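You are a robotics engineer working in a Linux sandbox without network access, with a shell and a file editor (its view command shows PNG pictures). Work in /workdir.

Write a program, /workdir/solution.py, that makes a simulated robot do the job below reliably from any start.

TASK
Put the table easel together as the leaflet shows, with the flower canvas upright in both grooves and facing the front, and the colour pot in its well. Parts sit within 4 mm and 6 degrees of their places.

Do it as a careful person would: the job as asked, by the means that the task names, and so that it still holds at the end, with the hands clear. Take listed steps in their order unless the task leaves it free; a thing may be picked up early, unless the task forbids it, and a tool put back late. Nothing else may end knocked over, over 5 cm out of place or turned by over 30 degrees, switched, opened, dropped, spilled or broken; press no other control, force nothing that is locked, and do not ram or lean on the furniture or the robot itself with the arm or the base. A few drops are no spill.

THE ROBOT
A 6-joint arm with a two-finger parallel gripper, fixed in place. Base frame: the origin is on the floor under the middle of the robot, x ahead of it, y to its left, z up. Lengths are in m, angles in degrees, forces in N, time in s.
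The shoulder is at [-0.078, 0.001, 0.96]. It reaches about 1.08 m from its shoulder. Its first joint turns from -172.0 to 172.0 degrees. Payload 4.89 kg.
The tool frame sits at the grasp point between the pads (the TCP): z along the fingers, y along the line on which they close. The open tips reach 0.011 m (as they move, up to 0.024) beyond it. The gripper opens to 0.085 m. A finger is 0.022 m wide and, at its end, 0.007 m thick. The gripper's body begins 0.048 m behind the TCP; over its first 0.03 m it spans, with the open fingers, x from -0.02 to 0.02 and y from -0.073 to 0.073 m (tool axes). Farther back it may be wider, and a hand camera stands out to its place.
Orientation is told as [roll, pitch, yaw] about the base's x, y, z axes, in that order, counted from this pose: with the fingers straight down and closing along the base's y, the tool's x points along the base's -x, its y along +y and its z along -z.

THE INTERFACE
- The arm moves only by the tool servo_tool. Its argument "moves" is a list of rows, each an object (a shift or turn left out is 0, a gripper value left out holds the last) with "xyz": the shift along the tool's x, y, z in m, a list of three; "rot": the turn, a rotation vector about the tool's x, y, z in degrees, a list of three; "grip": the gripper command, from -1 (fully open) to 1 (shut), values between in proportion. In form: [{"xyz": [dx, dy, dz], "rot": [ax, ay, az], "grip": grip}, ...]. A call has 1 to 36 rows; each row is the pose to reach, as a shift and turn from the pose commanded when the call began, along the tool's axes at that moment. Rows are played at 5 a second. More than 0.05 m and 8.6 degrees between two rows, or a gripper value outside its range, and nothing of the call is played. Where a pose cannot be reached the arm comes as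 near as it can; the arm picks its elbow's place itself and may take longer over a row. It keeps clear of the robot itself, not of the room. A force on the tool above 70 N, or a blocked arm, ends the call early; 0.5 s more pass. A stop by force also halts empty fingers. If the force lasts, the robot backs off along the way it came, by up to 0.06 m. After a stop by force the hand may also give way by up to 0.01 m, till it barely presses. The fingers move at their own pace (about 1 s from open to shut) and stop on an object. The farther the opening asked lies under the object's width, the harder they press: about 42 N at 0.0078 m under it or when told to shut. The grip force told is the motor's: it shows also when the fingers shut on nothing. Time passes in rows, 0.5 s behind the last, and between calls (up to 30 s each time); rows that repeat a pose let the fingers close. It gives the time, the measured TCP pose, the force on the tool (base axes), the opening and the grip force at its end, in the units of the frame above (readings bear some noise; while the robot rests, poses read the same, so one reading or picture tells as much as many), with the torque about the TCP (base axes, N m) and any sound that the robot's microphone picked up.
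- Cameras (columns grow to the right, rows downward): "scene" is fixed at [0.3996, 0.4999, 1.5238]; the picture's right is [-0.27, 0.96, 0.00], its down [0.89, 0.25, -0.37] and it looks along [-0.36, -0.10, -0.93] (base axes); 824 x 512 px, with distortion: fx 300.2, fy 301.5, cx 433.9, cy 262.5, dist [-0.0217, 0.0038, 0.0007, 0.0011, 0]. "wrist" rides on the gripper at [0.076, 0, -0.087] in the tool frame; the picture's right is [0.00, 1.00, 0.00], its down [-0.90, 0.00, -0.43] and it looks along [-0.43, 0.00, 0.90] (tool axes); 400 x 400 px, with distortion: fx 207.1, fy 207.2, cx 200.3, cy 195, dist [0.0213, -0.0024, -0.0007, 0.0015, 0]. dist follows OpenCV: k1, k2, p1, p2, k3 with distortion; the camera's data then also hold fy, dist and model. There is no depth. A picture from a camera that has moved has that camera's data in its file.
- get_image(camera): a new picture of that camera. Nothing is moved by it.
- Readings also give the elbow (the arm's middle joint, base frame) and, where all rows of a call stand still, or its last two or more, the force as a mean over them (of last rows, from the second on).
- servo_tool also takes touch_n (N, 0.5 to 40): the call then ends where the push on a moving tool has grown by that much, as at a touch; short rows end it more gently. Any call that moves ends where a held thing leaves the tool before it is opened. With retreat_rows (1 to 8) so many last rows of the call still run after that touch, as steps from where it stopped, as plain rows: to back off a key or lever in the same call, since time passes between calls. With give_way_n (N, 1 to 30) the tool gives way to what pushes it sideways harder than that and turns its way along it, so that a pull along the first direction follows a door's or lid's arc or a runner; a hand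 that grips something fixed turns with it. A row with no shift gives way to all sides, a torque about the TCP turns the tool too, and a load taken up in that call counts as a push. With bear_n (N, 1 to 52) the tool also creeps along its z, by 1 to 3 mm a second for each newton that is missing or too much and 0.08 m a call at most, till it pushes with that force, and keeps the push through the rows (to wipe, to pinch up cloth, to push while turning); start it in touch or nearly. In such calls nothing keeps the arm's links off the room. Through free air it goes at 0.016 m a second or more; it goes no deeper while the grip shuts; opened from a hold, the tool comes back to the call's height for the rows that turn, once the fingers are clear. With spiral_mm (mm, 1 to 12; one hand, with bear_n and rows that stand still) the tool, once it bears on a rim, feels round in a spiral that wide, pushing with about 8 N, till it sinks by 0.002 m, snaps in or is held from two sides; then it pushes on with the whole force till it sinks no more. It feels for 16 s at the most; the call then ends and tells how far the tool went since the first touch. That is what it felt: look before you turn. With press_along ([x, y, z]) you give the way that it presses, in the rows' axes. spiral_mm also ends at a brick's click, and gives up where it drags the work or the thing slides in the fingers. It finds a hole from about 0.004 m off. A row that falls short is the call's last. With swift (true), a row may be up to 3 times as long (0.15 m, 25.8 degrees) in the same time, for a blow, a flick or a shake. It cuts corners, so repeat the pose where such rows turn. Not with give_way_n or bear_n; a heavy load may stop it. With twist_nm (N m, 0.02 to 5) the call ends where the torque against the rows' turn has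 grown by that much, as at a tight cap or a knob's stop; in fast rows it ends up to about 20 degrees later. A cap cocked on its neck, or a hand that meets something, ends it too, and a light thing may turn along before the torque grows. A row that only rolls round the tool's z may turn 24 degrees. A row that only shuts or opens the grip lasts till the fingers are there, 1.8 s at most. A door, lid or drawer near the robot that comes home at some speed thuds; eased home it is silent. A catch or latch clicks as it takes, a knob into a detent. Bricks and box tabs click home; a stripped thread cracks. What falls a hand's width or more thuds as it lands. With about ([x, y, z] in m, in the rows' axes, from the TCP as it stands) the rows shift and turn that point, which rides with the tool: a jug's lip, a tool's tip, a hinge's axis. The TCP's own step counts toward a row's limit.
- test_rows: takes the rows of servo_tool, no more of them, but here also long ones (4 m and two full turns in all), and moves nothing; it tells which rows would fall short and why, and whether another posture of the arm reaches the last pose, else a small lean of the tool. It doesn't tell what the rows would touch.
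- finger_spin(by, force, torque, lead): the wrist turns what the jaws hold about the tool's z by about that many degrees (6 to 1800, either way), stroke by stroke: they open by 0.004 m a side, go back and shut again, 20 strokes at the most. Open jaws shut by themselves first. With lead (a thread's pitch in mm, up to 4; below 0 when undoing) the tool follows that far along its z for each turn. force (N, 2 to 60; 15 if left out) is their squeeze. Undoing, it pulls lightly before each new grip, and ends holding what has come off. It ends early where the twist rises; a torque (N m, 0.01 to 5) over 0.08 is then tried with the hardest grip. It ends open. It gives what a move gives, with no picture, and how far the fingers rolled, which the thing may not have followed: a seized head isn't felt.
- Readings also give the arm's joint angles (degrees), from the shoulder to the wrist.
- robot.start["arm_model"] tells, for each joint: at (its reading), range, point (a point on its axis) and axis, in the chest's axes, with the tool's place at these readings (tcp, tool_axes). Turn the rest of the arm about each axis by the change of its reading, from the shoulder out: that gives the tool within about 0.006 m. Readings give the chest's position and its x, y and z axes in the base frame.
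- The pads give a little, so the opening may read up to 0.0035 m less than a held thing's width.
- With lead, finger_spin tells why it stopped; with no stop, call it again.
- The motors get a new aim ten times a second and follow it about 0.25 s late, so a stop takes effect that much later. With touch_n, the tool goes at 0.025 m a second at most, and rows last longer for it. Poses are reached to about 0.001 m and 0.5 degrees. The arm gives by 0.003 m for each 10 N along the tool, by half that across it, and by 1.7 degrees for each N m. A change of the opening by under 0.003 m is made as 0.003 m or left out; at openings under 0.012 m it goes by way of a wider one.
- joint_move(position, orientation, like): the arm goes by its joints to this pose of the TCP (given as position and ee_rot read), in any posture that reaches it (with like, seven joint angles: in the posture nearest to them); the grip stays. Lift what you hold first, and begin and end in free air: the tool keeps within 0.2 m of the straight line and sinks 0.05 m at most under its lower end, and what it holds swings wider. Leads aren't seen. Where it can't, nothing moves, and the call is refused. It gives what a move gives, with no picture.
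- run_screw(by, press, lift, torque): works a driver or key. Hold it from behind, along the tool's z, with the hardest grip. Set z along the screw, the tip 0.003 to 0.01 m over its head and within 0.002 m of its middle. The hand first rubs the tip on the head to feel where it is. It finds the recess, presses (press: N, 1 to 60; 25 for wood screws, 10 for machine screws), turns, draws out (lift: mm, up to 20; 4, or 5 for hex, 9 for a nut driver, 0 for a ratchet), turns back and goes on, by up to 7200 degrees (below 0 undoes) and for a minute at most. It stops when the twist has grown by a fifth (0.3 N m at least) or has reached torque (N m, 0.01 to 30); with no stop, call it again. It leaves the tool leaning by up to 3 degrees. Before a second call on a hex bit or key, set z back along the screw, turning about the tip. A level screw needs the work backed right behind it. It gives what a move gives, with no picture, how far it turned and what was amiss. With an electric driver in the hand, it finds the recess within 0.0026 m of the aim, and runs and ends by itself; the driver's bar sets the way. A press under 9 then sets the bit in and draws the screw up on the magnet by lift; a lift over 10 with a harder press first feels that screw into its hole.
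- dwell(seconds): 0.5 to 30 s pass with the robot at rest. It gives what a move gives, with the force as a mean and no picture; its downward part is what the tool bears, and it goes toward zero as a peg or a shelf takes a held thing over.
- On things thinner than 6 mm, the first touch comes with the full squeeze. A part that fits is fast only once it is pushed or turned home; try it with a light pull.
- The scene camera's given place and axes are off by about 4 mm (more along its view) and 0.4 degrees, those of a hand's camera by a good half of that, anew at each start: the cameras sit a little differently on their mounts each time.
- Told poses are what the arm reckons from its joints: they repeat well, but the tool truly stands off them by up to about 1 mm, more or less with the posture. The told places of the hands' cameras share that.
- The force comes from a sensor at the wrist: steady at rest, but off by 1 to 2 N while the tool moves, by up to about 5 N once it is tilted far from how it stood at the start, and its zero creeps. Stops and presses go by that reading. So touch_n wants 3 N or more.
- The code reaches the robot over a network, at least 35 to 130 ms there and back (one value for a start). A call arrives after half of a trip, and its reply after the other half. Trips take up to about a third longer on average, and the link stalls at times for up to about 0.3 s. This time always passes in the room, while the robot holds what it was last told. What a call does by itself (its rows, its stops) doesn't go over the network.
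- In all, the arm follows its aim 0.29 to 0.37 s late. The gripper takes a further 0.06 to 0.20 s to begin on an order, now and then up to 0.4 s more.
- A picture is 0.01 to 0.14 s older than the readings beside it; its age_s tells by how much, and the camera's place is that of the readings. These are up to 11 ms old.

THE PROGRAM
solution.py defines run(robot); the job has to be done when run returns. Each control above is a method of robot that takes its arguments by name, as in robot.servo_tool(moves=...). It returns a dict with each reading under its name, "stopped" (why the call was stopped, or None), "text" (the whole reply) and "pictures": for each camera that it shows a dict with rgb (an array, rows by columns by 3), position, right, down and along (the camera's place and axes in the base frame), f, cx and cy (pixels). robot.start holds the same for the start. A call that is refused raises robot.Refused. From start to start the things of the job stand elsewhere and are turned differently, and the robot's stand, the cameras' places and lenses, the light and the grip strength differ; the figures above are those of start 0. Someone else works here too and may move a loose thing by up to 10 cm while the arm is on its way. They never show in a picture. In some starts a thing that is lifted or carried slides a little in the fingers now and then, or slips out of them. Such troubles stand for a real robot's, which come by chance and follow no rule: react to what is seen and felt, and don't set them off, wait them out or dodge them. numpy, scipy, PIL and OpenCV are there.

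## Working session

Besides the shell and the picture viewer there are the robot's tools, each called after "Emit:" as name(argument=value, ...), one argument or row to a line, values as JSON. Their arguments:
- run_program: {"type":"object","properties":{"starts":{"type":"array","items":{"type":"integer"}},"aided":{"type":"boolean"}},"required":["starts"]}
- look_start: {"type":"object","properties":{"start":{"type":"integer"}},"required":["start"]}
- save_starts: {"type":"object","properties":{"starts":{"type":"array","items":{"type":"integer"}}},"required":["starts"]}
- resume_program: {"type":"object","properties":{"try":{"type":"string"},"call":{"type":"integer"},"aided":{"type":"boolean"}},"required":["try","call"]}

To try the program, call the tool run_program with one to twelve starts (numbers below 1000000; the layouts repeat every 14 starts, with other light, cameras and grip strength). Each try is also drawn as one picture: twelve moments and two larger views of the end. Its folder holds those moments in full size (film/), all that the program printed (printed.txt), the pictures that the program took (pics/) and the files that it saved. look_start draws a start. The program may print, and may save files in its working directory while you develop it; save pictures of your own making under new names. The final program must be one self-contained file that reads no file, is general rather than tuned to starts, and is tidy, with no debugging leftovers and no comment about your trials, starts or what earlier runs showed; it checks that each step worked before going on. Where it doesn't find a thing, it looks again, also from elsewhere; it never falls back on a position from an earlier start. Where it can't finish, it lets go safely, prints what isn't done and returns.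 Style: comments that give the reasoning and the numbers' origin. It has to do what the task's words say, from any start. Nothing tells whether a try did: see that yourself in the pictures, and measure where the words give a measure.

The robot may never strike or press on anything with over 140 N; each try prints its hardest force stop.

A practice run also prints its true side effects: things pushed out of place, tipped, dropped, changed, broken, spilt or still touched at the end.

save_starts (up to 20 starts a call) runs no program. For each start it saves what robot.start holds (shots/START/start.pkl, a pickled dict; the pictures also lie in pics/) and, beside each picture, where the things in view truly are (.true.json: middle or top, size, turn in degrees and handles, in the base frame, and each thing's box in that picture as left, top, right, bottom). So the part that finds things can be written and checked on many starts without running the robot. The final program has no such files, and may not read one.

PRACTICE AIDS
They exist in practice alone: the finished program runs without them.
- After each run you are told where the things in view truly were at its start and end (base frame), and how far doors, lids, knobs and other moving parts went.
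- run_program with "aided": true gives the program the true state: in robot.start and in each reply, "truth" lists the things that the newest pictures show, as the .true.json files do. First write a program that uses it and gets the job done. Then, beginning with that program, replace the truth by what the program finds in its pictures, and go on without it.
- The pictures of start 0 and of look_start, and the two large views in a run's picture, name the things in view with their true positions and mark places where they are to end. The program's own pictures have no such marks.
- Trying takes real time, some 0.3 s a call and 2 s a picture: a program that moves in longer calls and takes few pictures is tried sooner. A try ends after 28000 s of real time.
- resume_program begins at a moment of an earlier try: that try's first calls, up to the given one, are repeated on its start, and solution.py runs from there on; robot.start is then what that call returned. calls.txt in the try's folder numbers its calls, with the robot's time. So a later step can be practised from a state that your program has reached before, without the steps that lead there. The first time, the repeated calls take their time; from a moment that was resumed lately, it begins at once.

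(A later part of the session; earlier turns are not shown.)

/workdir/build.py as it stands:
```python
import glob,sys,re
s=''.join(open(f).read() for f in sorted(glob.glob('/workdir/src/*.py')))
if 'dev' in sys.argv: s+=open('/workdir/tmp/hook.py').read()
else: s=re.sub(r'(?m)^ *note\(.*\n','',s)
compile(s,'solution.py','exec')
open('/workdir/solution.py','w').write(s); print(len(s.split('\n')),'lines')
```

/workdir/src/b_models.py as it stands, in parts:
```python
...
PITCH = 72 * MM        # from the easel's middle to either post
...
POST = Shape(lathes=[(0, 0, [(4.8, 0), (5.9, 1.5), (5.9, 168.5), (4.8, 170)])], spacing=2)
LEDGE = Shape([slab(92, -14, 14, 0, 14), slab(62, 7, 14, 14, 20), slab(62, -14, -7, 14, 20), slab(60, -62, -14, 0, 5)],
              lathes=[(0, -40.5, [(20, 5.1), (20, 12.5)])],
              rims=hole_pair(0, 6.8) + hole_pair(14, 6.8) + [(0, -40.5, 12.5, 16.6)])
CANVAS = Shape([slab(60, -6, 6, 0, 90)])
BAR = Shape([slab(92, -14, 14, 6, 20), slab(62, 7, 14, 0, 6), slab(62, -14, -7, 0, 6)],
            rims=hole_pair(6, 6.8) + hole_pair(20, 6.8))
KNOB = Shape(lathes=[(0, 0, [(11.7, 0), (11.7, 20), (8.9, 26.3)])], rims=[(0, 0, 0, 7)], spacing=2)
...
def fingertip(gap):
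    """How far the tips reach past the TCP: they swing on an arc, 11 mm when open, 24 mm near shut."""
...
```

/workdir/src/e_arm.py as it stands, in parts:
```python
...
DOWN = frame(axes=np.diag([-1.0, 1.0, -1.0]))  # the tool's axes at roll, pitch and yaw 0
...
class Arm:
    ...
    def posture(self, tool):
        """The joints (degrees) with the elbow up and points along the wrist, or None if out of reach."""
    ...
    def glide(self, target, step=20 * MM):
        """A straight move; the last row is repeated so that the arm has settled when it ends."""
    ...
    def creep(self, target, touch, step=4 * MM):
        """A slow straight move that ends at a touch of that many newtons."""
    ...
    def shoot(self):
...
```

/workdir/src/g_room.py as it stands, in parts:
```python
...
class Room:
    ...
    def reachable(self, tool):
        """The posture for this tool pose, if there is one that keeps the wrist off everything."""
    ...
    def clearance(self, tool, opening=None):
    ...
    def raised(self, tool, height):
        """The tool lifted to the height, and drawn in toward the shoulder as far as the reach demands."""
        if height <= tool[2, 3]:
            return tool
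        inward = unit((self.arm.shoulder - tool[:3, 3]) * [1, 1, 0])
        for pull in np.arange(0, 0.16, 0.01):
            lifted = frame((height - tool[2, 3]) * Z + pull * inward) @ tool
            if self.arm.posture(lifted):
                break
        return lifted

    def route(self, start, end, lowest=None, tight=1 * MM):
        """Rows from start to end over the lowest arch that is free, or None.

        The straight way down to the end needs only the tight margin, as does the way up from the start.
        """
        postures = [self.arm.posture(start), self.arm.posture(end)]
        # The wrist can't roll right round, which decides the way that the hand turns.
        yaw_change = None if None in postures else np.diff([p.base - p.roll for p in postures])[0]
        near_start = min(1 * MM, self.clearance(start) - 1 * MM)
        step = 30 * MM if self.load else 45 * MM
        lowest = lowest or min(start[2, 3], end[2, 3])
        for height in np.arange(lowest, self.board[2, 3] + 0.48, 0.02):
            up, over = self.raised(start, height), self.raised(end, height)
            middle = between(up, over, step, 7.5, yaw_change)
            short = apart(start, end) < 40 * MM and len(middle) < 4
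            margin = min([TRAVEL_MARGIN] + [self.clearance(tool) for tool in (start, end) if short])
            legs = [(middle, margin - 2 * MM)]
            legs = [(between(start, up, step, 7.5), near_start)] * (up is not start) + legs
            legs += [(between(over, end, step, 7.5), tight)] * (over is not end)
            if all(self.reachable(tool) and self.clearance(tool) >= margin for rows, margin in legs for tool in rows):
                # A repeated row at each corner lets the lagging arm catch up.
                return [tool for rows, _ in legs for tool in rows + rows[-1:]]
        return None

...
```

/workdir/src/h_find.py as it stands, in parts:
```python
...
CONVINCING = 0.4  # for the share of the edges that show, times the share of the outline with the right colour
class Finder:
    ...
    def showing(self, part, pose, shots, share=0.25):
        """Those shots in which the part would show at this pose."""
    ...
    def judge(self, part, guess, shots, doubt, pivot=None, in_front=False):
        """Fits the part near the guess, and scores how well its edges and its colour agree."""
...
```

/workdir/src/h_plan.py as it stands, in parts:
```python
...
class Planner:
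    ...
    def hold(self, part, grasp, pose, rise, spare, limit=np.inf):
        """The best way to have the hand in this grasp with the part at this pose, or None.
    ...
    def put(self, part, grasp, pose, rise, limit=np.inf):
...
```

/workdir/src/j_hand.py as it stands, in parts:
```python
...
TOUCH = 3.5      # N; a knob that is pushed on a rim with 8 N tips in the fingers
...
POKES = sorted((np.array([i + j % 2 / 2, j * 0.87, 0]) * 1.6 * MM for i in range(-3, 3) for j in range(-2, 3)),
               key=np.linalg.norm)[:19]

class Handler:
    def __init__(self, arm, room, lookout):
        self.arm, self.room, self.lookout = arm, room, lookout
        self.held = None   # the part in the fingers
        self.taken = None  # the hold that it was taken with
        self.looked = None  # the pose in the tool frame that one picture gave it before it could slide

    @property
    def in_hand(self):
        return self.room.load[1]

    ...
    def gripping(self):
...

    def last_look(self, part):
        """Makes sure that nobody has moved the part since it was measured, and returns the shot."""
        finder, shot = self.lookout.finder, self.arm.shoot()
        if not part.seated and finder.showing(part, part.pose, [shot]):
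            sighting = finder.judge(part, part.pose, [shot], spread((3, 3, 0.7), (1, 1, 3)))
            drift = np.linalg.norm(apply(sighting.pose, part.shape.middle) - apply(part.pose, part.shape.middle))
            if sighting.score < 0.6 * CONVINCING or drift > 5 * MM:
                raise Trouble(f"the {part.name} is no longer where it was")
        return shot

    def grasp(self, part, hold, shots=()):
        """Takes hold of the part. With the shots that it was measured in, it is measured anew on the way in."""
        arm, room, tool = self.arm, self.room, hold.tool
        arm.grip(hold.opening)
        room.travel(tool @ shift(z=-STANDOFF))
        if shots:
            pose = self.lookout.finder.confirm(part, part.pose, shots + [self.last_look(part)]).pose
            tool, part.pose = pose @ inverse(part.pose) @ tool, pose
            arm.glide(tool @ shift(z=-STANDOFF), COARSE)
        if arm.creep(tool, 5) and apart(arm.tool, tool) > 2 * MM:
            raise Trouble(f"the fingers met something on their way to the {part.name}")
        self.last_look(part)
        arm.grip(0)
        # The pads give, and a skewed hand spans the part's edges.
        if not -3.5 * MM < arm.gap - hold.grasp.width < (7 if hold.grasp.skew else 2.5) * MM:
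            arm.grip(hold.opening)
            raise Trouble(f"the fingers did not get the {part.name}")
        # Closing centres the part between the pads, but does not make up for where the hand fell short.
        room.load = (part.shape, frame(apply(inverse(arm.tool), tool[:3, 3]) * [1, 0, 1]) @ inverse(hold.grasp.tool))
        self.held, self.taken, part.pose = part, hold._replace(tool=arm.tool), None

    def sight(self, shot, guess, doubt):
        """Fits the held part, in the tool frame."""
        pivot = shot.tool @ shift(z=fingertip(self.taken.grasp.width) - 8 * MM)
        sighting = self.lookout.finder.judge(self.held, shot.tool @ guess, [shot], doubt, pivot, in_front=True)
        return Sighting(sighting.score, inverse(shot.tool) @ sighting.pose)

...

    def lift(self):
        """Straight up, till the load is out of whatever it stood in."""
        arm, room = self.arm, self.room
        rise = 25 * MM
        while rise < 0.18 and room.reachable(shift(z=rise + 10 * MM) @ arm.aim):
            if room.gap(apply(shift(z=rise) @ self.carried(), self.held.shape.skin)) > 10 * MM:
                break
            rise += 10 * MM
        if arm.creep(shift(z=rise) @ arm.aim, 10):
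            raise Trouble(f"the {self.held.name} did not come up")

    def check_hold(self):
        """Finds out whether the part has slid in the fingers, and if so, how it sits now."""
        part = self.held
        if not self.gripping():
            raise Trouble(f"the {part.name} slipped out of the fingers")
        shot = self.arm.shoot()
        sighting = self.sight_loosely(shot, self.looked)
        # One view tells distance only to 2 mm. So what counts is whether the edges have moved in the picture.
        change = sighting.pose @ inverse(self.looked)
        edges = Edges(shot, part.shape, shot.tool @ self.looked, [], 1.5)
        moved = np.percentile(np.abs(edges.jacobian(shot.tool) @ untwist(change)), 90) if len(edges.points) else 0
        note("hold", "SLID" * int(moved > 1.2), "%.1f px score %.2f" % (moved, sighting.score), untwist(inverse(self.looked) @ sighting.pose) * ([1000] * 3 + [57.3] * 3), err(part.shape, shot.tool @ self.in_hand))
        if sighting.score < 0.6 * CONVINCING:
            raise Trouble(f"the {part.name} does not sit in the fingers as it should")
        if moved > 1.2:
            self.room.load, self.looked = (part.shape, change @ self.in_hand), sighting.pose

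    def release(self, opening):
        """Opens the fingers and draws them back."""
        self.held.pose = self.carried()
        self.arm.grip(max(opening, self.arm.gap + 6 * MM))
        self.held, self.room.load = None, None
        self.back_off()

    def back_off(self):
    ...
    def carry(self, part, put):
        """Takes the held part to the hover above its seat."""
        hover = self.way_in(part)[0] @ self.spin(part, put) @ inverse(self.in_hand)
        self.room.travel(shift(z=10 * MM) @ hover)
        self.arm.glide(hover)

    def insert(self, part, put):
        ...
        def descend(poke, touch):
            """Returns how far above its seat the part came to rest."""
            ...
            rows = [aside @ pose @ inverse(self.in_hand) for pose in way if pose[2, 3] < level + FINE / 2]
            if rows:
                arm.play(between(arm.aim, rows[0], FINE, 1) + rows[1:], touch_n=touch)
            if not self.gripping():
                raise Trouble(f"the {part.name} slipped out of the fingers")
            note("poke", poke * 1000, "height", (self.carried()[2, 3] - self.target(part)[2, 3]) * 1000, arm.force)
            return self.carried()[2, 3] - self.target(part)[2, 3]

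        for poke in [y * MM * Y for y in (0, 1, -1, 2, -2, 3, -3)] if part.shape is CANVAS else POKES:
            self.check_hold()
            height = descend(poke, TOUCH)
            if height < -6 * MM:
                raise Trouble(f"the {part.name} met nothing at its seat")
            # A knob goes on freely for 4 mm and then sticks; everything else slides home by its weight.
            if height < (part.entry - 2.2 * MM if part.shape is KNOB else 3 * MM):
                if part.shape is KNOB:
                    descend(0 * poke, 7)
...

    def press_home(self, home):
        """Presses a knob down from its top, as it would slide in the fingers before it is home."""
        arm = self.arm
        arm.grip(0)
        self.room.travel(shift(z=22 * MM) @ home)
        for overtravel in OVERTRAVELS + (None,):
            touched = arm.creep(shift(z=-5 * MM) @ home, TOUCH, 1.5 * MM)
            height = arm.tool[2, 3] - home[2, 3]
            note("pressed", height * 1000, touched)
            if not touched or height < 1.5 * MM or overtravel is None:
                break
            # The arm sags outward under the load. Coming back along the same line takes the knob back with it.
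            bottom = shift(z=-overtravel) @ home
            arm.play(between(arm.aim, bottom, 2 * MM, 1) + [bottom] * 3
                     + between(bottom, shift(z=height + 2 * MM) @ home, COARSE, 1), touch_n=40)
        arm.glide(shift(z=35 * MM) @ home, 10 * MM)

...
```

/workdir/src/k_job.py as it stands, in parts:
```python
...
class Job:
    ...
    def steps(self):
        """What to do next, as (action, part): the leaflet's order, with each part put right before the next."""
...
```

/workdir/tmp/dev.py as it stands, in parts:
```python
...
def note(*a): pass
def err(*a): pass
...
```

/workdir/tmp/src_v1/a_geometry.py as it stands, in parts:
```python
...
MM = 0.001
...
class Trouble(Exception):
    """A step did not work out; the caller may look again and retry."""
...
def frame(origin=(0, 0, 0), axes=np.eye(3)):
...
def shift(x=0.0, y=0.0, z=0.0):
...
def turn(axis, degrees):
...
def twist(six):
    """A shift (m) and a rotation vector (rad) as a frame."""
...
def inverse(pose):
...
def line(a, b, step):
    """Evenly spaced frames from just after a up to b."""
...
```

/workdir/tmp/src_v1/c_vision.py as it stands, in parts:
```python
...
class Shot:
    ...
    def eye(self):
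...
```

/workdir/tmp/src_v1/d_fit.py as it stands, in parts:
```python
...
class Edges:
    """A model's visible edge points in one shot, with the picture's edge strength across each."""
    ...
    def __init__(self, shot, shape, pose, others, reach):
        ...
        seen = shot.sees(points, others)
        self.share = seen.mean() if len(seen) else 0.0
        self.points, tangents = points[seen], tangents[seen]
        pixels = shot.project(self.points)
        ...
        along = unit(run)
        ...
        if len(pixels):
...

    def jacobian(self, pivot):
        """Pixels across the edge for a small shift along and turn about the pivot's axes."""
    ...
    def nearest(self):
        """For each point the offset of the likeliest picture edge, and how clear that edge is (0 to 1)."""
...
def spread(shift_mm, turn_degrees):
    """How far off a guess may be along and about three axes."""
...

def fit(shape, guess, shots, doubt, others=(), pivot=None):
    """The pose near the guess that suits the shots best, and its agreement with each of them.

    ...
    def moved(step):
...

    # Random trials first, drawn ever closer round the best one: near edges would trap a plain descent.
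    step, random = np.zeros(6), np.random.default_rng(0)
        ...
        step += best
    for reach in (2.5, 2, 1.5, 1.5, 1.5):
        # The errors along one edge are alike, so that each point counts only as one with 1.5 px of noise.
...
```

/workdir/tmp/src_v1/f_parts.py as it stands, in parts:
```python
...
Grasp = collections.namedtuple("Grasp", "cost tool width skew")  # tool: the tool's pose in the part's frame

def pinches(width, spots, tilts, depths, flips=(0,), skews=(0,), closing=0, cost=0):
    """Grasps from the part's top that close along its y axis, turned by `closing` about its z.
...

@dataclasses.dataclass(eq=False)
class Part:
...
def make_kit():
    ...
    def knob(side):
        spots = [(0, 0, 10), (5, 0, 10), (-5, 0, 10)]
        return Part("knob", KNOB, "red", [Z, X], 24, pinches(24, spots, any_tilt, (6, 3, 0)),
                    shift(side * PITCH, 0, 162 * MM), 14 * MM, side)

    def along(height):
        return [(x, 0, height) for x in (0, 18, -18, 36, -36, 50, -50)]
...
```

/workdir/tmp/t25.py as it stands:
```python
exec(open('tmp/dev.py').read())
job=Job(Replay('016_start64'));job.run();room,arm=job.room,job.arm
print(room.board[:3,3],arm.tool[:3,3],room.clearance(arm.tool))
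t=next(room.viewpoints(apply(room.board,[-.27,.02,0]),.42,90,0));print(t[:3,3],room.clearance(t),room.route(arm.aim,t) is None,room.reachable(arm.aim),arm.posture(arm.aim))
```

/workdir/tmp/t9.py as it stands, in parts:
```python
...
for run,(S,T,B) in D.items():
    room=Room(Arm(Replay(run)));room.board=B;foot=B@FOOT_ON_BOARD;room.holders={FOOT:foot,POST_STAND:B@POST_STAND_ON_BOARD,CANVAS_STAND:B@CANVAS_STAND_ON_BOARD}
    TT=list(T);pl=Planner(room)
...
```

```bash
cd /workdir && cat > tmp/ed.py <<'E'
def sub(f,a,b,n=1):
    s=open('/workdir/src/'+f).read()
    assert s.count(a)==n,(f,a,s.count(a))
    open('/workdir/src/'+f,'w').write(s.replace(a,b))
def span(f,a,b,new):
    s=open('/workdir/src/'+f).read();i=s.index(a);j=s.index(b,i) if b else len(s)
    open('/workdir/src/'+f,'w').write(s[:i]+new+s[j:])
E
python3 - <<'E'
exec(open('/workdir/tmp/ed.py').read())
sub('d_fit.py','''def fit(shape, guess''','''def best_trial(merit, doubt):
    """The step with the most merit among random ones, drawn ever closer round the best so far."""
    best, random = np.zeros(6), np.random.default_rng(0)
    for narrowing, count in ((1, 1200), (0.35, 400), (0.12, 200), (0.04, 100)):
        trials = np.vstack([best, best + random.normal(size=(count, 6)) * doubt * narrowing])
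        best = trials[np.argmax(merit(trials))]
    return best


def fit(shape, guess''')
span('d_fit.py','    # Random trials first','    for reach in (2.5','''    def merit(trials):
        support = sum(sight.support(sight.jacobian(pivot) @ trials.T) for sight in sights)
        return support - 0.01 * (((step + trials) / doubt) ** 2).sum(1)

    # Random trials first, as near edges would trap a plain descent.
    step = np.zeros(6)
    for scale in (1.0, 0.4):
        sights = [Edges(shot, shape, moved(step), others, 4 + 10 * scale) for shot in shots]
        step += best_trial(merit, doubt * scale)
''')
sub('d_fit.py','''        self.share = seen.mean() if len(seen) else 0.0
''','')
span('f_parts.py','def pinches(','@dataclasses','''def pinches(width, spots, tilts, depths, flips=(0,), skews=(0,), asides=(0,), closing=0, cost=0):
    """Grasps from the part's top that close along its y axis, turned by `closing` about its z.

    The hand tilts about the closing line. Its tips reach a depth past a spot, and lie aside of it (all in mm).
    A skewed hand leans across the closing line too: it reaches farther, but holds the part by its edges.
    The first of each list of choices is the best one.
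    """
    grasps = []
    for (i, spot), (j, depth), (k, flip), tilt, skew, aside in itertools.product(
            enumerate(spots), enumerate(depths), enumerate(flips), tilts, skews, asides):
        # The pads, 22 mm wide, have to reach 3 mm past a round part's axis, or they squeeze the part out.
        if depth * abs(np.sin(np.radians(tilt))) + (11 - abs(aside)) * abs(np.cos(np.radians(tilt))) > 2.9:
            tool = (frame(np.array(spot) * MM) @ turn(Z, closing) @ turn(X, skew) @ turn(Y, tilt) @ turn(Z, flip)
                    @ DOWN @ shift(aside * MM, 0, depth * MM - fingertip(width * MM)))
            worse = 0.7 * ((i + 1) // 2) + 0.8 * j + 0.3 * k + abs(skew) / 5 + abs(aside) / 7
            grasps.append(Grasp(cost + worse, tool, width * MM, skew))
    return grasps


''')
span('f_parts.py','        spots = [(0, 0, 10), (5','    def along','''        grasps = pinches(24, [(0, 0, 10)], any_tilt, (6, 4, 1), asides=(0, 5, -5))
        return Part("knob", KNOB, "red", [Z, X], 24, grasps, shift(side * PITCH, 0, 162 * MM), 14 * MM, side)

''')
sub('f_parts.py','any_tilt, (6, 3, 0)),','any_tilt, (6, 4, 1)),')
sub('g_room.py','''            if all(self.reachable(tool) and self.clearance(tool) >= margin for rows, margin in legs for tool in rows):
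                # A repeated row at each corner lets the lagging arm catch up.
                return [tool for rows, _ in legs for tool in rows + rows[-1:]]
''','''            # An arm that starts in an awkward posture is allowed the rows that lead out of it.
            postured = itertools.dropwhile(lambda tool: not (postures[0] or self.arm.posture(tool)),
                                           (tool for rows, _ in legs for tool in rows))
            if all(map(self.reachable, postured)) and all(self.clearance(tool) >= margin
                                                          for rows, margin in legs for tool in rows):
                # A repeated row at each corner lets the lagging arm catch up.
                return [tool for rows, _ in legs for tool in rows + rows[-1:]]
''')
sub('g_room.py','''            if self.arm.posture(lifted):
                break
        return lifted
''','''            if self.arm.posture(lifted):
                return lifted
        return shift(z=height - tool[2, 3]) @ tool
''')
sub('j_hand.py','''        self.held = None   # the part in the fingers
        self.taken = None  # the hold that it was taken with
        self.looked = None  # the pose in the tool frame that one picture gave it before it could slide
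''','''        self.held = None     # the part in the fingers
        self.taken = None    # the hold that it was taken with
        self.outline = None  # how it looked between the fingers when it was last measured there
''')
span('j_hand.py','    def last_look(','    def grasp(','''    def last_look(self, part):
        """Makes sure that nobody has moved the part since it was measured, and returns the shot."""
        finder, shot = self.lookout.finder, self.arm.shoot()
        if not part.seated and finder.showing(part, part.pose, [shot]):
            if finder.judge(part, part.pose, [shot], spread(1, 1)).score < 0.75 * CONVINCING:
                raise Trouble(f"the {part.name} is no longer where it was")
        return shot

''')
sub('j_hand.py','''        # The pads give, and a skewed hand spans the part's edges.
        if not -3.5 * MM <''','''        # In a sound grip the opening reads within 0.5 mm of the width; a skewed hand spans the part's edges.
        if not -1.5 * MM <''')
span('j_hand.py','    def sight(self','    def lift(','''    def shoot_load(self):
        """A shot of the held part, placed in the tool frame."""
        shot = self.arm.shoot()
        note("truth", err(self.held.shape, shot.tool @ self.in_hand))
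        shot.camera, shot.tool, shot.gap = self.arm.mount, np.eye(4), self.taken.grasp.width
        return shot

    def measure_load(self, shot, guess, doubt):
        """Fits the held part, and notes where each of its edges lies in the picture and how clear it is."""
        part, pads = self.held, shift(z=fingertip(shot.gap) - 8 * MM)
        sighting = self.lookout.finder.judge(part, guess, [shot], doubt, pads, in_front=True)
        if sighting.score < 0.6 * CONVINCING:
            raise Trouble(f"the {part.name} does not sit in the fingers as it should")
        self.room.load = (part.shape, sighting.pose)
        offsets, clearness = Edges(shot, part.shape, sighting.pose, [], 2).nearest()
        edges = Edges(shot, part.shape, sighting.pose, [], SLIDE_REACH)
        edges.weight *= clearness
        self.outline = Outline(offsets[:, None], edges.weight / edges.support(offsets[:, None]), edges.jacobian(pads))

    def pick_up(self, part, hold, shots):
        """Grasps the part, measures it between the fingers while it still stands, and lifts it."""
        self.grasp(part, hold, shots)
        # One view tells distance only to 2 mm, so the picture may mend the planned grasp by little.
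        self.measure_load(self.shoot_load(), self.in_hand, spread((0.5, 0.3, 0.5), (0.3 + abs(hold.grasp.skew), 0.5, 0.5)))
        self.lift()
        self.check_hold()

''')
span('j_hand.py','    def check_hold(','    def release(','''    def check_hold(self):
        """Finds out whether the part has slid in the fingers, and if so, how it sits now."""
        part, outline = self.held, self.outline
        if not self.gripping():
            raise Trouble(f"the {part.name} slipped out of the fingers")
        shot = self.shoot_load()
        edges = Edges(shot, part.shape, self.in_hand, [], SLIDE_REACH)
        edges.weight = outline.weight
        # Flat pads leave the part free only to slide between them and to swing about the closing line.
        doubt = spread((4, 0.3, 5), (0.7 + abs(self.taken.grasp.skew) / 2, 5, 3 if part.shape is LEDGE else 0.7))

        def likeness_after(steps):
            shifts = outline.offsets + outline.jacobian @ steps.T
            return edges.support(shifts) - 0.01 * ((steps / doubt) ** 2).sum(1)

        slide = best_trial(likeness_after, doubt)
        still, slid = likeness_after(np.array([np.zeros(6), slide]))
        note("hold", "SLID" * int(slid > still + 0.1 or still < 0.45), "%.2f px" % (slid - still), "still %.2f" % still, slide * ([1000] * 3 + [57.3] * 3))
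        # A new background alone makes a difference of up to 0.06, a slide of 2 mm mostly one of 0.2 or more.
        if slid > still + 0.1 or still < 0.45:
            pads = shift(z=fingertip(shot.gap) - 8 * MM)
            self.measure_load(shot, pads @ twist(slide) @ inverse(pads) @ self.in_hand, doubt * (0.2 if slid > 0.6 else 1))

''')
sub('j_hand.py','''

class Handler:''','''SLIDE_REACH = 20  # px; how far a held part's edges are followed

Outline = collections.namedtuple("Outline", "offsets weight jacobian")


class Handler:''')
span('j_hand.py','        for poke in [y * MM','    def press_home','''        # How far below the rim a part must get to count as in. A knob goes on freely for only 4 mm and then sticks.
        depth = {KNOB: 2.2 * MM, POST: 18 * MM}.get(part.shape, part.entry - 3 * MM)
        pokes = [y * MM * Y for y in (0, 1, -1, 2, -2, 3, -3)] if part.shape is CANVAS else list(POKES)
        rim, landings = part.entry, []
        while pokes:
            poke = pokes.pop(0)
            self.check_hold()
            height = descend(poke, TOUCH)
            if height < -6 * MM:
                raise Trouble(f"the {part.name} met nothing at its seat")
            if height < rim - depth:
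                if part.shape is KNOB:
                    descend(poke, 7)
                self.release(put.opening)
                part.seated = True
                return
            if height - 1 * MM > rim:
                # The part hangs lower in the fingers than it seemed, so an earlier landing may have been the seat.
                rim = height - 1 * MM
                pokes = [earlier for level, earlier in landings if level < rim - depth][:1] + pokes
            landings.append((height, poke))
            arm.glide(shift(z=(5 * MM if part.shape in (LEDGE, BAR) else max(rim - height, 0) + 5 * MM)) @ arm.aim)
        raise Trouble(f"the {part.name} would not go into its seat")

''')
sub('j_hand.py','height < 1.5 * MM or','height < 2 * MM or')
E
sed -n '/def descend/,/return self.carried/p' src/j_hand.py; python3 build.py dev; python3 tmp/t25.py | tail -3 | cut -c1-150; sed -i 's/room.holders={FOOT:foot,POST_STAND:B@POST_STAND_ON_BOARD,CANVAS_STAND:B@CANVAS_STAND_ON_BOARD}/room.set_board(B);room.foot.pose=foot/' tmp/t9.py; python3 tmp/t9.py
```

```text
        def descend(poke, touch):
            """Returns how far above its seat the part came to rest."""
            aside, level = frame(self.room.foot.pose[:3, :3] @ poke), self.carried()[2, 3]
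            rows = [aside @ pose @ inverse(self.in_hand) for pose in way if pose[2, 3] < level + FINE / 2]
            if rows:
                arm.play(between(arm.aim, rows[0], FINE, 1) + rows[1:], touch_n=touch)
            if not self.gripping():
                raise Trouble(f"the {part.name} slipped out of the fingers")
            note("poke", poke * 1000, "height", (self.carried()[2, 3] - self.target(part)[2, 3]) * 1000, arm.force)
            return self.carried()[2, 3] - self.target(part)[2, 3]
1788 lines
start0 | post c0.0 l0/0 o26 | post c0.0 l0/0 o26 | edge c1.3 l0/0 o26 | nvas VIA[100. -90.] c4.2 l29/29 o26 c0.2 l0/0 o26 3s |  bar c0.2 l0/0 o26 | knob c0.8 l0/0 o26 | knob c1.5 l0/0 o26 |  pot c2.1 l0/0 o26 2s
start15 | post c0.0 l0/0 o26 | post c0.0 l0/0 o26 | edge c1.5 l0/0 o26 | nvas c0.7 l0/0 o26 |  bar c0.1 l0/0 o26 | knob c0.8 l0/0 o26 | knob c1.5 l14/14 o26 |  pot c2.2 l0/0 o26
start16 | post c0.0 l0/0 o26 | post c0.0 l0/0 o26 | edge c1.3 l0/0 o26 | nvas c1.5 l14/14 o26 |  bar VIA[200. -90.] c14.4 l21/23 o12 skew18 c0.1 l0/0 o26 | knob c0.8 l0/0 o26 | knob VIA[-200.  -10.] c2.6 l15/15 o26 c7.4 l44/45 o26 9s |  pot c2.1 l0/0 o26
start17 | post c0.0 l0/0 o26 | post c0.0 l0/0 o26 | edge c1.7 l0/0 o26 | nvas c2.0 l14/14 o26 |  bar c1.2 l0/0 o26 | knob c0.8 l0/0 o26 | knob c0.8 l0/0 o26 |  pot c2.1 l0/0 o26
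start18 | post c0.0 l0/0 o26 | post c0.0 l0/0 o26 | edge c1.4 l0/0 o26 | nvas c2.5 l14/14 o26 |  bar c0.2 l0/0 o26 | knob c0.8 l0/0 o26 | knob c0.8 l0/0 o26 |  pot c2.1 l0/0 o26
start47 | post c0.0 l0/0 o26 | post c0.0 l0/0 o26 | edge c1.8 l0/0 o26 | nvas c0.7 l0/0 o26 |  bar c0.3 l0/0 o26 | knob c0.8 l0/0 o26 | knob c0.8 l0/0 o26 |  pot c2.1 l0/0 o26
start20 | post c0.0 l0/0 o26 | post c0.0 l0/0 o26 | edge c1.6 l0/0 o26 | nvas c0.7 l0/0 o26 |  bar c0.1 l0/0 o26 | knob c9.1 l44/45 o26 3s | knob c0.8 l0/0 o26 |  pot c2.1 l0/0 o26
start21 | post c0.0 l0/0 o26 | post c0.0 l0/0 o26 | edge c1.4 l0/0 o26 | nvas c0.7 l0/0 o26 |  bar c0.1 l0/0 o26 | knob c0.8 l0/0 o26 | knob c1.5 l0/0 o26 |  pot c2.1 l0/0 o26
start22 | post c0.0 l0/0 o26 | post c0.0 l0/0 o26 | edge c1.8 l0/0 o26 | nvas c1.4 l14/14 o26 |  bar c0.3 l0/0 o26 | knob c0.8 l0/0 o26 | knob VIA[-200.  -10.] c3.0 l15/15 o26 c7.4 l44/45 o26 7s |  pot c2.2 l0/0 o26
start23 | post c0.0 l0/0 o26 | post c0.0 l0/0 o26 | edge c1.4 l0/0 o26 | nvas VIA[-100.  -50.] c5.0 l29/29 o26 c0.1 l0/0 o26 2s |  bar c0.1 l0/0 o26 | knob c0.8 l0/0 o26 | knob VIA[-200.  -10.] c5.4 l15/15 o26 c7.5 l44/45 o26 6s |  pot c2.1 l0/0 o26
start24 | post c0.0 l0/0 o26 | post c0.0 l0/0 o26 | edge c1.3 l0/0 o26 | nvas VIA[100. -50.] c3.9 l29/29 o26 c1.0 l0/0 o26 3s |  bar c1.6 l0/0 o26 | knob c0.8 l0/0 o26 | knob c0.8 l0/0 o26 |  pot c2.1 l0/0 o26
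start25 | post c0.0 l0/0 o26 | post c0.0 l0/0 o26 | edge c1.4 l0/0 o26 | nvas c2.5 l14/14 o26 |  bar c0.6 l0/0 o26 | knob c0.8 l0/0 o26 | knob c0.8 l0/0 o26 |  pot c2.1 l0/0 o26
start26 | post c0.0 l0/0 o26 | post c0.0 l0/0 o26 | edge c1.4 l0/0 o26 | nvas c1.4 l14/14 o26 |  bar c0.1 l0/0 o26 | knob c1.5 l0/0 o26 | knob c3.7 l14/14 o26 3s |  pot c2.1 l0/0 o26Traceback (most recent call last):
  File "/workdir/tmp/t25.py", line 2, in <module>
    job=Job(Replay('016_start64'));job.run();room,arm=job.room,job.arm
                                   ~~~~~~~^^
  File "/workdir/src/k_job.py", line 90, in run
    shots = self.assemble()
  File "/workdir/src/k_job.py", line 65, in assemble
    self.lookout.take_stock()
    ~~~~~~~~~~~~~~~~~~~~~~~^^
  File "/workdir/src/i_look.py", line 80, in take_stock
    overview = self.find_board()
  File "/workdir/src/i_look.py", line 65, in find_board
    shots = self.survey(SWEEPS[0])
  File "/workdir/src/i_look.py", line 41, in survey
    return [self.look(apply(self.room.board, [x, y, 0]), 0.42, bearing) for x, y, bearing in sweep]
            ~~~~~~~~~^^^^^^^^^^^^^^^^^^^^^^^^^^^^^^^^^^^^^^^^^^^^^^^^^^
  File "/workdir/src/i_look.py", line 34, in look
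    room.travel(tool)
    ~~~~~~~~~~~^^^^^^
  File "/workdir/src/g_room.py", line 145, in travel
    stopped = self.arm.play(rows, **options)
  File "/workdir/src/e_arm.py", line 105, in play
    reply = self._servo([{"xyz": s[:3].tolist(), "rot": np.degrees(s[3:]).tolist()} for s in steps], **options)
  File "/workdir/src/e_arm.py", line 94, in _servo
    reply = self.robot.servo_tool(moves=moves, **options)
  File "<string>", line 13, in call
StopIteration: log ended
```

```bash
cd /workdir && python3 - <<'E'
exec(open('/workdir/tmp/ed.py').read())
sub('j_hand.py','        self.arm.glide(hover)\n','        self.arm.creep(hover, TOUCH, 2 * MM)\n')
E
python3 build.py dev
```

```text
1788 lines
```

Emit:
run_program(
  starts=[64,70,71,73,74,75,80,83],
  aided=true,
)

```text
start 64: the program ran to its end; ended at 645 s after 302 calls; force stops 0; side effects: none; picture: runs/017_start64/film.png
truly, at the start (base frame, m): easel post middle [0.355, 0.577, 0.834], turned 0.0 degrees; post knob middle [0.182, 0.561, 0.754], turned 11.0 degrees; easel post middle [0.285, 0.577, 0.834], turned 0.0 degrees; post knob middle [0.468, 0.664, 0.752], turned -178.0 degrees; easel ledge middle [0.373, 0.368, 0.759], turned -159.0 degrees; flower canvas middle [0.785, 0.552, 0.794], turned -90.0 degrees; clamp bar middle [0.848, 0.417, 0.759], turned 28.0 degrees; sealed colour pot middle [0.527, 0.404, 0.769], turned 36.0 degrees; easel work board middle [0.545, 0.487, 0.759], turned 0.0 degrees; easel foot middle [0.545, 0.539, 0.767], turned 0.0 degrees
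truly, at the end (base frame, m): easel post middle [0.617, 0.547, 0.84], turned -15.0 degrees; post knob middle [0.617, 0.547, 0.925], turned 20.0 degrees; easel post middle [0.473, 0.547, 0.84], turned -13.0 degrees; post knob middle [0.473, 0.546, 0.925], turned 21.0 degrees; easel ledge middle [0.545, 0.523, 0.795], turned 0.0 degrees; flower canvas middle [0.545, 0.547, 0.844], turned 0.0 degrees; clamp bar middle [0.546, 0.547, 0.893], turned 0.0 degrees; sealed colour pot middle [0.545, 0.506, 0.81], turned 96.0 degrees; easel foot middle [0.545, 0.539, 0.767], turned 0.0 degrees; easel work board middle [0.545, 0.487, 0.759], turned 0.0 degrees; painting shirt middle [0.486, 0.835, 0.776], its own corners (two of the hem, then the upper outer ends) [[0.49, 0.756, 0.745], [0.482, 0.828, 0.745], [0.584, 0.884, 0.745], [0.409, 0.78, 0.745]], the middle of its top edge [0.509, 0.919, 0.749], 21% lying open; washing tub middle [0.495, 0.832, 0.782], turned 0.0 degrees
Looking again: stopped in row 4: the held thing left the tool; the commanded pose is now the measured one.
Looking again: the knob is no longer where it was.
The easel is together.

start 70: the program ran to its end; ended at 553 s after 260 calls; force stops 0; side effects: none; picture: runs/017_start70/film.png
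truly, at the start (base frame, m): easel post middle [0.355, 0.677, 0.834], turned 0.0 degrees; post knob middle [0.231, 0.562, 0.763], turned 74.0 degrees; easel post middle [0.285, 0.677, 0.834], turned 0.0 degrees; post knob middle [0.338, 0.644, 0.763], turned -180.0 degrees; easel ledge middle [0.345, 0.493, 0.759], turned 0.0 degrees; flower canvas middle [0.785, 0.652, 0.794], turned -90.0 degrees; clamp bar middle [0.797, 0.495, 0.759], turned 163.0 degrees; sealed colour pot middle [0.545, 0.497, 0.769], turned 0.0 degrees
truly, at the end (base frame, m): easel post middle [0.617, 0.647, 0.84], turned 0.0 degrees; post knob middle [0.617, 0.646, 0.925], turned 59.0 degrees; easel post middle [0.473, 0.647, 0.84], turned -15.0 degrees; post knob middle [0.473, 0.646, 0.925], turned 165.0 degrees; easel ledge middle [0.545, 0.622, 0.795], turned 0.0 degrees; flower canvas middle [0.545, 0.646, 0.844], turned 0.0 degrees; clamp bar middle [0.546, 0.646, 0.893], turned 180.0 degrees; sealed colour pot middle [0.544, 0.606, 0.81], turned 60.0 degrees; easel foot middle [0.545, 0.639, 0.767], turned 0.0 degrees; easel work board middle [0.545, 0.587, 0.759], turned 0.0 degrees; painting shirt middle [0.486, 0.935, 0.776], its own corners (two of the hem, then the upper outer ends) [[0.49, 0.856, 0.745], [0.482, 0.928, 0.745], [0.584, 0.984, 0.745], [0.409, 0.88, 0.745]], the middle of its top edge [0.509, 1.019, 0.749], 21% lying open; washing tub middle [0.495, 0.932, 0.782], turned 0.0 degrees
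truly, parts that move: white kit box right front ear turns from 90 (shut) to 0 (open) degrees: -0 at the start, -0 to -0 on the way, -0 at the end; white kit box right side turns from 90 (shut) to 0 (open) degrees: 0 at the start, 0 to 0 on the way, 0 at the end; white kit box front wall turns from 90 (shut) to 0 (open) degrees: -0 at the start, -0 to -0 on the way, -0 at the end; white kit box inner wall turns from 90 (shut) to 0 (open) degrees: -0 at the start, -0 to -0 on the way, -0 at the end
The easel is together.

start 71: the program ran to its end; ended at 518 s after 240 calls; force stops 0; side effects: none; picture: runs/017_start71/film.png
truly, at the start (base frame, m): easel post middle [0.305, 0.527, 0.834], turned 0.0 degrees; post knob middle [0.122, 0.365, 0.754], turned 95.0 degrees; easel post middle [0.235, 0.527, 0.834], turned 0.0 degrees; post knob middle [0.313, 0.616, 0.754], turned 66.0 degrees; easel ledge middle [0.254, 0.349, 0.759], turned 108.0 degrees; flower canvas middle [0.735, 0.502, 0.794], turned -90.0 degrees; clamp bar middle [0.761, 0.353, 0.759], turned -5.0 degrees; sealed colour pot middle [0.495, 0.347, 0.769], turned 0.0 degrees; easel foot middle [0.495, 0.489, 0.767], turned 0.0 degrees; painting shirt middle [0.436, 0.785, 0.776], its own corners (two of the hem, then the upper outer ends) [[0.44, 0.706, 0.745], [0.432, 0.778, 0.745], [0.534, 0.834, 0.745], [0.359, 0.73, 0.745]], the middle of its top edge [0.459, 0.869, 0.749], 21% lying open; washing tub middle [0.445, 0.782, 0.782], turned 0.0 degrees; easel work board middle [0.495, 0.437, 0.759], turned 0.0 degrees
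truly, at the end (base frame, m): easel post middle [0.567, 0.497, 0.84], turned -30.0 degrees; post knob middle [0.423, 0.496, 0.925], turned 50.0 degrees; easel post middle [0.423, 0.497, 0.84], turned -14.0 degrees; post knob middle [0.567, 0.496, 0.925], turned 96.0 degrees; easel ledge middle [0.495, 0.472, 0.795], turned 0.0 degrees; flower canvas middle [0.496, 0.496, 0.844], turned 0.0 degrees; clamp bar middle [0.496, 0.496, 0.893], turned 0.0 degrees; sealed colour pot middle [0.495, 0.456, 0.81], turned 62.0 degrees; easel foot middle [0.495, 0.489, 0.767], turned 0.0 degrees; easel work board middle [0.495, 0.437, 0.759], turned 0.0 degrees; painting shirt middle [0.436, 0.785, 0.776], its own corners (two of the hem, then the upper outer ends) [[0.44, 0.706, 0.745], [0.432, 0.778, 0.745], [0.534, 0.834, 0.745], [0.359, 0.73, 0.745]], the middle of its top edge [0.459, 0.869, 0.749], 21% lying open; washing tub middle [0.445, 0.782, 0.782], turned 0.0 degrees
The easel is together.

start 73: the program ran to its end; ended at 533 s after 253 calls; force stops 0; side effects: none; picture: runs/017_start73/film.png
truly, at the start (base frame, m): easel post middle [0.255, 0.727, 0.834], turned 0.0 degrees; post knob middle [0.133, 0.759, 0.763], turned -151.0 degrees; easel post middle [0.185, 0.727, 0.834], turned 0.0 degrees; post knob middle [0.254, 0.652, 0.763], turned 119.0 degrees; easel ledge middle [0.183, 0.545, 0.759], turned 171.0 degrees; flower canvas middle [0.685, 0.702, 0.794], turned -90.0 degrees; clamp bar middle [0.757, 0.584, 0.759], turned -113.0 degrees; sealed colour pot middle [0.465, 0.548, 0.769], turned 171.0 degrees
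truly, at the end (base frame, m): easel post middle [0.517, 0.697, 0.84], turned -14.0 degrees; post knob middle [0.517, 0.697, 0.925], turned 179.0 degrees; easel post middle [0.373, 0.697, 0.84], turned -15.0 degrees; post knob middle [0.373, 0.697, 0.925], turned 149.0 degrees; easel ledge middle [0.445, 0.673, 0.795], turned 0.0 degrees; flower canvas middle [0.445, 0.698, 0.844], turned 0.0 degrees; clamp bar middle [0.445, 0.697, 0.893], turned 180.0 degrees; sealed colour pot middle [0.446, 0.658, 0.81], turned -144.0 degrees; easel foot middle [0.445, 0.689, 0.767], turned 0.0 degrees; easel work board middle [0.445, 0.637, 0.759], turned 0.0 degrees; painting shirt middle [0.386, 0.985, 0.776], its own corners (two of the hem, then the upper outer ends) [[0.39, 0.906, 0.745], [0.382, 0.978, 0.745], [0.484, 1.034, 0.745], [0.309, 0.93, 0.745]], the middle of its top edge [0.409, 1.069, 0.749], 21% lying open; washing tub middle [0.395, 0.982, 0.782], turned 0.0 degrees
truly, parts that move: white kit box right front ear turns from 90 (shut) to 0 (open) degrees: -0 at the start, -0 to -0 on the way, -0 at the end; white kit box inner wall turns from 90 (shut) to 0 (open) degrees: -0 at the start, -0 to -0 on the way, -0 at the end; white kit box front wall turns from 90 (shut) to 0 (open) degrees: -0 at the start, -0 to -0 on the way, -0 at the end; white kit box right side turns from 90 (shut) to 0 (open) degrees: 0 at the start, 0 to 0 on the way, 0 at the end
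The easel is together.

start 74: the program ran to its end; ended at 688 s after 333 calls; force stops 0; side effects: none; picture: runs/017_start74/film.png
truly, at the start (base frame, m): easel post middle [0.355, 0.627, 0.834], turned 0.0 degrees; post knob middle [0.159, 0.649, 0.754], turned 74.0 degrees; easel post middle [0.285, 0.627, 0.834], turned 0.0 degrees; post knob middle [0.327, 0.521, 0.763], turned 151.0 degrees; easel ledge middle [0.345, 0.443, 0.759], turned 0.0 degrees; flower canvas middle [0.785, 0.602, 0.794], turned -90.0 degrees; clamp bar middle [0.798, 0.447, 0.759], turned -33.0 degrees; sealed colour pot middle [0.545, 0.447, 0.769], turned 0.0 degrees
truly, at the end (base frame, m): easel post middle [0.617, 0.596, 0.84], turned -2.0 degrees; post knob middle [0.617, 0.596, 0.925], turned -11.0 degrees; easel post middle [0.473, 0.596, 0.84], turned -11.0 degrees; post knob middle [0.473, 0.597, 0.925], turned 166.0 degrees; easel ledge middle [0.546, 0.572, 0.795], turned 0.0 degrees; flower canvas middle [0.545, 0.596, 0.844], turned 0.0 degrees; clamp bar middle [0.545, 0.597, 0.893], turned 0.0 degrees; sealed colour pot middle [0.546, 0.555, 0.81], turned 64.0 degrees; easel foot middle [0.545, 0.589, 0.767], turned 0.0 degrees; easel work board middle [0.545, 0.537, 0.759], turned 0.0 degrees; painting shirt middle [0.486, 0.885, 0.776], its own corners (two of the hem, then the upper outer ends) [[0.49, 0.806, 0.745], [0.482, 0.878, 0.745], [0.584, 0.934, 0.745], [0.409, 0.83, 0.745]], the middle of its top edge [0.509, 0.969, 0.749], 21% lying open
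truly, parts that move: white kit box inner wall turns from 90 (shut) to 0 (open) degrees: -0 at the start, -0 to -0 on the way, -0 at the end; white kit box right front ear turns from 90 (shut) to 0 (open) degrees: -0 at the start, -0 to -0 on the way, -0 at the end; white kit box front wall turns from 90 (shut) to 0 (open) degrees: -0 at the start, -0 to -0 on the way, -0 at the end; white kit box right side turns from 90 (shut) to 0 (open) degrees: 0 at the start, 0 to 0 on the way, 0 at the end
Looking again: stopped in row 5: the held thing left the tool; the commanded pose is now the measured one.
Looking again: the canvas would not go into its seat.
Looking again: the colour pot is no longer where it was.
The easel is together.

start 75: the program ran to its end; ended at 626 s after 306 calls; force stops 0; side effects: none; picture: runs/017_start75/film.png
truly, at the start (base frame, m): easel post middle [0.255, 0.577, 0.834], turned 0.0 degrees; post knob middle [0.068, 0.627, 0.754], turned 132.0 degrees; easel post middle [0.185, 0.577, 0.834], turned 0.0 degrees; post knob middle [0.295, 0.499, 0.763], turned 2.0 degrees; easel ledge middle [0.216, 0.39, 0.759], turned -153.0 degrees; flower canvas middle [0.685, 0.552, 0.794], turned -90.0 degrees; clamp bar middle [0.746, 0.393, 0.759], turned -45.0 degrees; sealed colour pot middle [0.445, 0.397, 0.769], turned 0.0 degrees; easel work board middle [0.445, 0.487, 0.759], turned 0.0 degrees; easel foot middle [0.445, 0.539, 0.767], turned 0.0 degrees
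truly, at the end (base frame, m): easel post middle [0.517, 0.547, 0.84], turned -13.0 degrees; post knob middle [0.517, 0.546, 0.925], turned 117.0 degrees; easel post middle [0.373, 0.547, 0.84], turned 1.0 degrees; post knob middle [0.373, 0.546, 0.925], turned 33.0 degrees; easel ledge middle [0.446, 0.522, 0.795], turned 0.0 degrees; flower canvas middle [0.445, 0.547, 0.844], turned 0.0 degrees; clamp bar middle [0.446, 0.547, 0.893], turned 0.0 degrees; sealed colour pot middle [0.446, 0.506, 0.81], turned 64.0 degrees; easel foot middle [0.445, 0.539, 0.767], turned 0.0 degrees; easel work board middle [0.445, 0.487, 0.759], turned 0.0 degrees; painting shirt middle [0.386, 0.835, 0.776], its own corners (two of the hem, then the upper outer ends) [[0.39, 0.756, 0.745], [0.382, 0.828, 0.745], [0.484, 0.884, 0.745], [0.309, 0.78, 0.745]], the middle of its top edge [0.409, 0.919, 0.749], 21% lying open; easel leaflet middle [0.788, 0.774, 0.873], turned 1.0 degrees; washing tub middle [0.395, 0.832, 0.782], turned 0.0 degrees
Looking again: stopped in row 5: the held thing left the tool; the commanded pose is now the measured one.
Looking again: the ledge did not come up.
Looking again: the colour pot is no longer where it was.
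The easel is together.

start 80: the program ran to its end; ended at 540 s after 264 calls; force stops 0; side effects: none; picture: runs/017_start80/film.png
truly, at the start (base frame, m): easel post middle [0.355, 0.677, 0.834], turned 0.0 degrees; post knob middle [0.166, 0.644, 0.754], turned -109.0 degrees; easel post middle [0.285, 0.677, 0.834], turned 0.0 degrees; post knob middle [0.347, 0.575, 0.763], turned -155.0 degrees; easel ledge middle [0.345, 0.493, 0.759], turned 0.0 degrees; flower canvas middle [0.785, 0.652, 0.794], turned -90.0 degrees; clamp bar middle [0.841, 0.495, 0.759], turned 21.0 degrees; sealed colour pot middle [0.532, 0.503, 0.769], turned -77.0 degrees; easel work board middle [0.545, 0.587, 0.759], turned 0.0 degrees
truly, at the end (base frame, m): easel post middle [0.617, 0.646, 0.84], turned -15.0 degrees; post knob middle [0.617, 0.646, 0.925], turned -124.0 degrees; easel post middle [0.473, 0.646, 0.84], turned -15.0 degrees; post knob middle [0.473, 0.646, 0.925], turned -110.0 degrees; easel ledge middle [0.546, 0.622, 0.795], turned 0.0 degrees; flower canvas middle [0.545, 0.646, 0.844], turned 0.0 degrees; clamp bar middle [0.546, 0.646, 0.893], turned 0.0 degrees; sealed colour pot middle [0.546, 0.605, 0.81], turned -17.0 degrees; easel foot middle [0.545, 0.639, 0.767], turned 0.0 degrees; easel work board middle [0.545, 0.587, 0.759], turned 0.0 degrees; painting shirt middle [0.486, 0.935, 0.776], its own corners (two of the hem, then the upper outer ends) [[0.49, 0.856, 0.745], [0.482, 0.928, 0.745], [0.584, 0.984, 0.745], [0.409, 0.88, 0.745]], the middle of its top edge [0.509, 1.019, 0.749], 21% lying open
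truly, parts that move: white kit box right front ear turns from 90 (shut) to 0 (open) degrees: -0 at the start, -0 to -0 on the way, -0 at the end; white kit box inner wall turns from 90 (shut) to 0 (open) degrees: -0 at the start, -0 to -0 on the way, -0 at the end; white kit box right side turns from 90 (shut) to 0 (open) degrees: 0 at the start, 0 to 0 on the way, 0 at the end
The easel is together.

start 83: the program ran to its end; ended at 511 s after 241 calls; force stops 0; side effects: none; picture: runs/017_start83/film.png
truly, at the start (base frame, m): easel post middle [0.482, 0.617, 0.834], turned -45.0 degrees; post knob middle [0.313, 0.708, 0.754], turned -163.0 degrees; easel post middle [0.433, 0.666, 0.834], turned -45.0 degrees; post knob middle [0.578, 0.646, 0.754], turned -173.0 degrees; easel ledge middle [0.36, 0.464, 0.759], turned 124.0 degrees; flower canvas middle [0.769, 0.295, 0.794], turned -135.0 degrees; clamp bar middle [0.864, 0.27, 0.759], turned 53.0 degrees; sealed colour pot middle [0.489, 0.355, 0.769], turned -45.0 degrees; easel work board middle [0.553, 0.419, 0.759], turned -45.0 degrees; easel foot middle [0.59, 0.456, 0.767], turned -45.0 degrees
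truly, at the end (base frame, m): easel post middle [0.646, 0.41, 0.84], turned -60.0 degrees; post knob middle [0.646, 0.411, 0.925], turned -178.0 degrees; easel post middle [0.544, 0.512, 0.84], turned -45.0 degrees; post knob middle [0.544, 0.512, 0.925], turned -159.0 degrees; easel ledge middle [0.577, 0.444, 0.795], turned -45.0 degrees; flower canvas middle [0.595, 0.461, 0.844], turned -45.0 degrees; clamp bar middle [0.595, 0.461, 0.893], turned -45.0 degrees; sealed colour pot middle [0.565, 0.432, 0.81], turned -30.0 degrees; easel foot middle [0.59, 0.456, 0.767], turned -45.0 degrees; easel work board middle [0.553, 0.419, 0.759], turned -45.0 degrees; painting shirt middle [0.757, 0.707, 0.776], its own corners (two of the hem, then the upper outer ends) [[0.704, 0.648, 0.745], [0.75, 0.704, 0.745], [0.861, 0.672, 0.745], [0.664, 0.722, 0.745]], the middle of its top edge [0.833, 0.75, 0.749], 21% lying open; washing tub middle [0.761, 0.698, 0.782], turned -45.0 degrees
truly, parts that move: white kit box right front ear turns from 90 (shut) to 0 (open) degrees: -0 at the start, -0 to -0 on the way, -0 at the end; white kit box right side turns from 90 (shut) to 0 (open) degrees: 0 at the start, 0 to 0 on the way, 0 at the end; white kit box right back ear turns from 90 (shut) to 0 (open) degrees: 0 at the start, 0 to 0 on the way, 0 at the end
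The easel is together.
```

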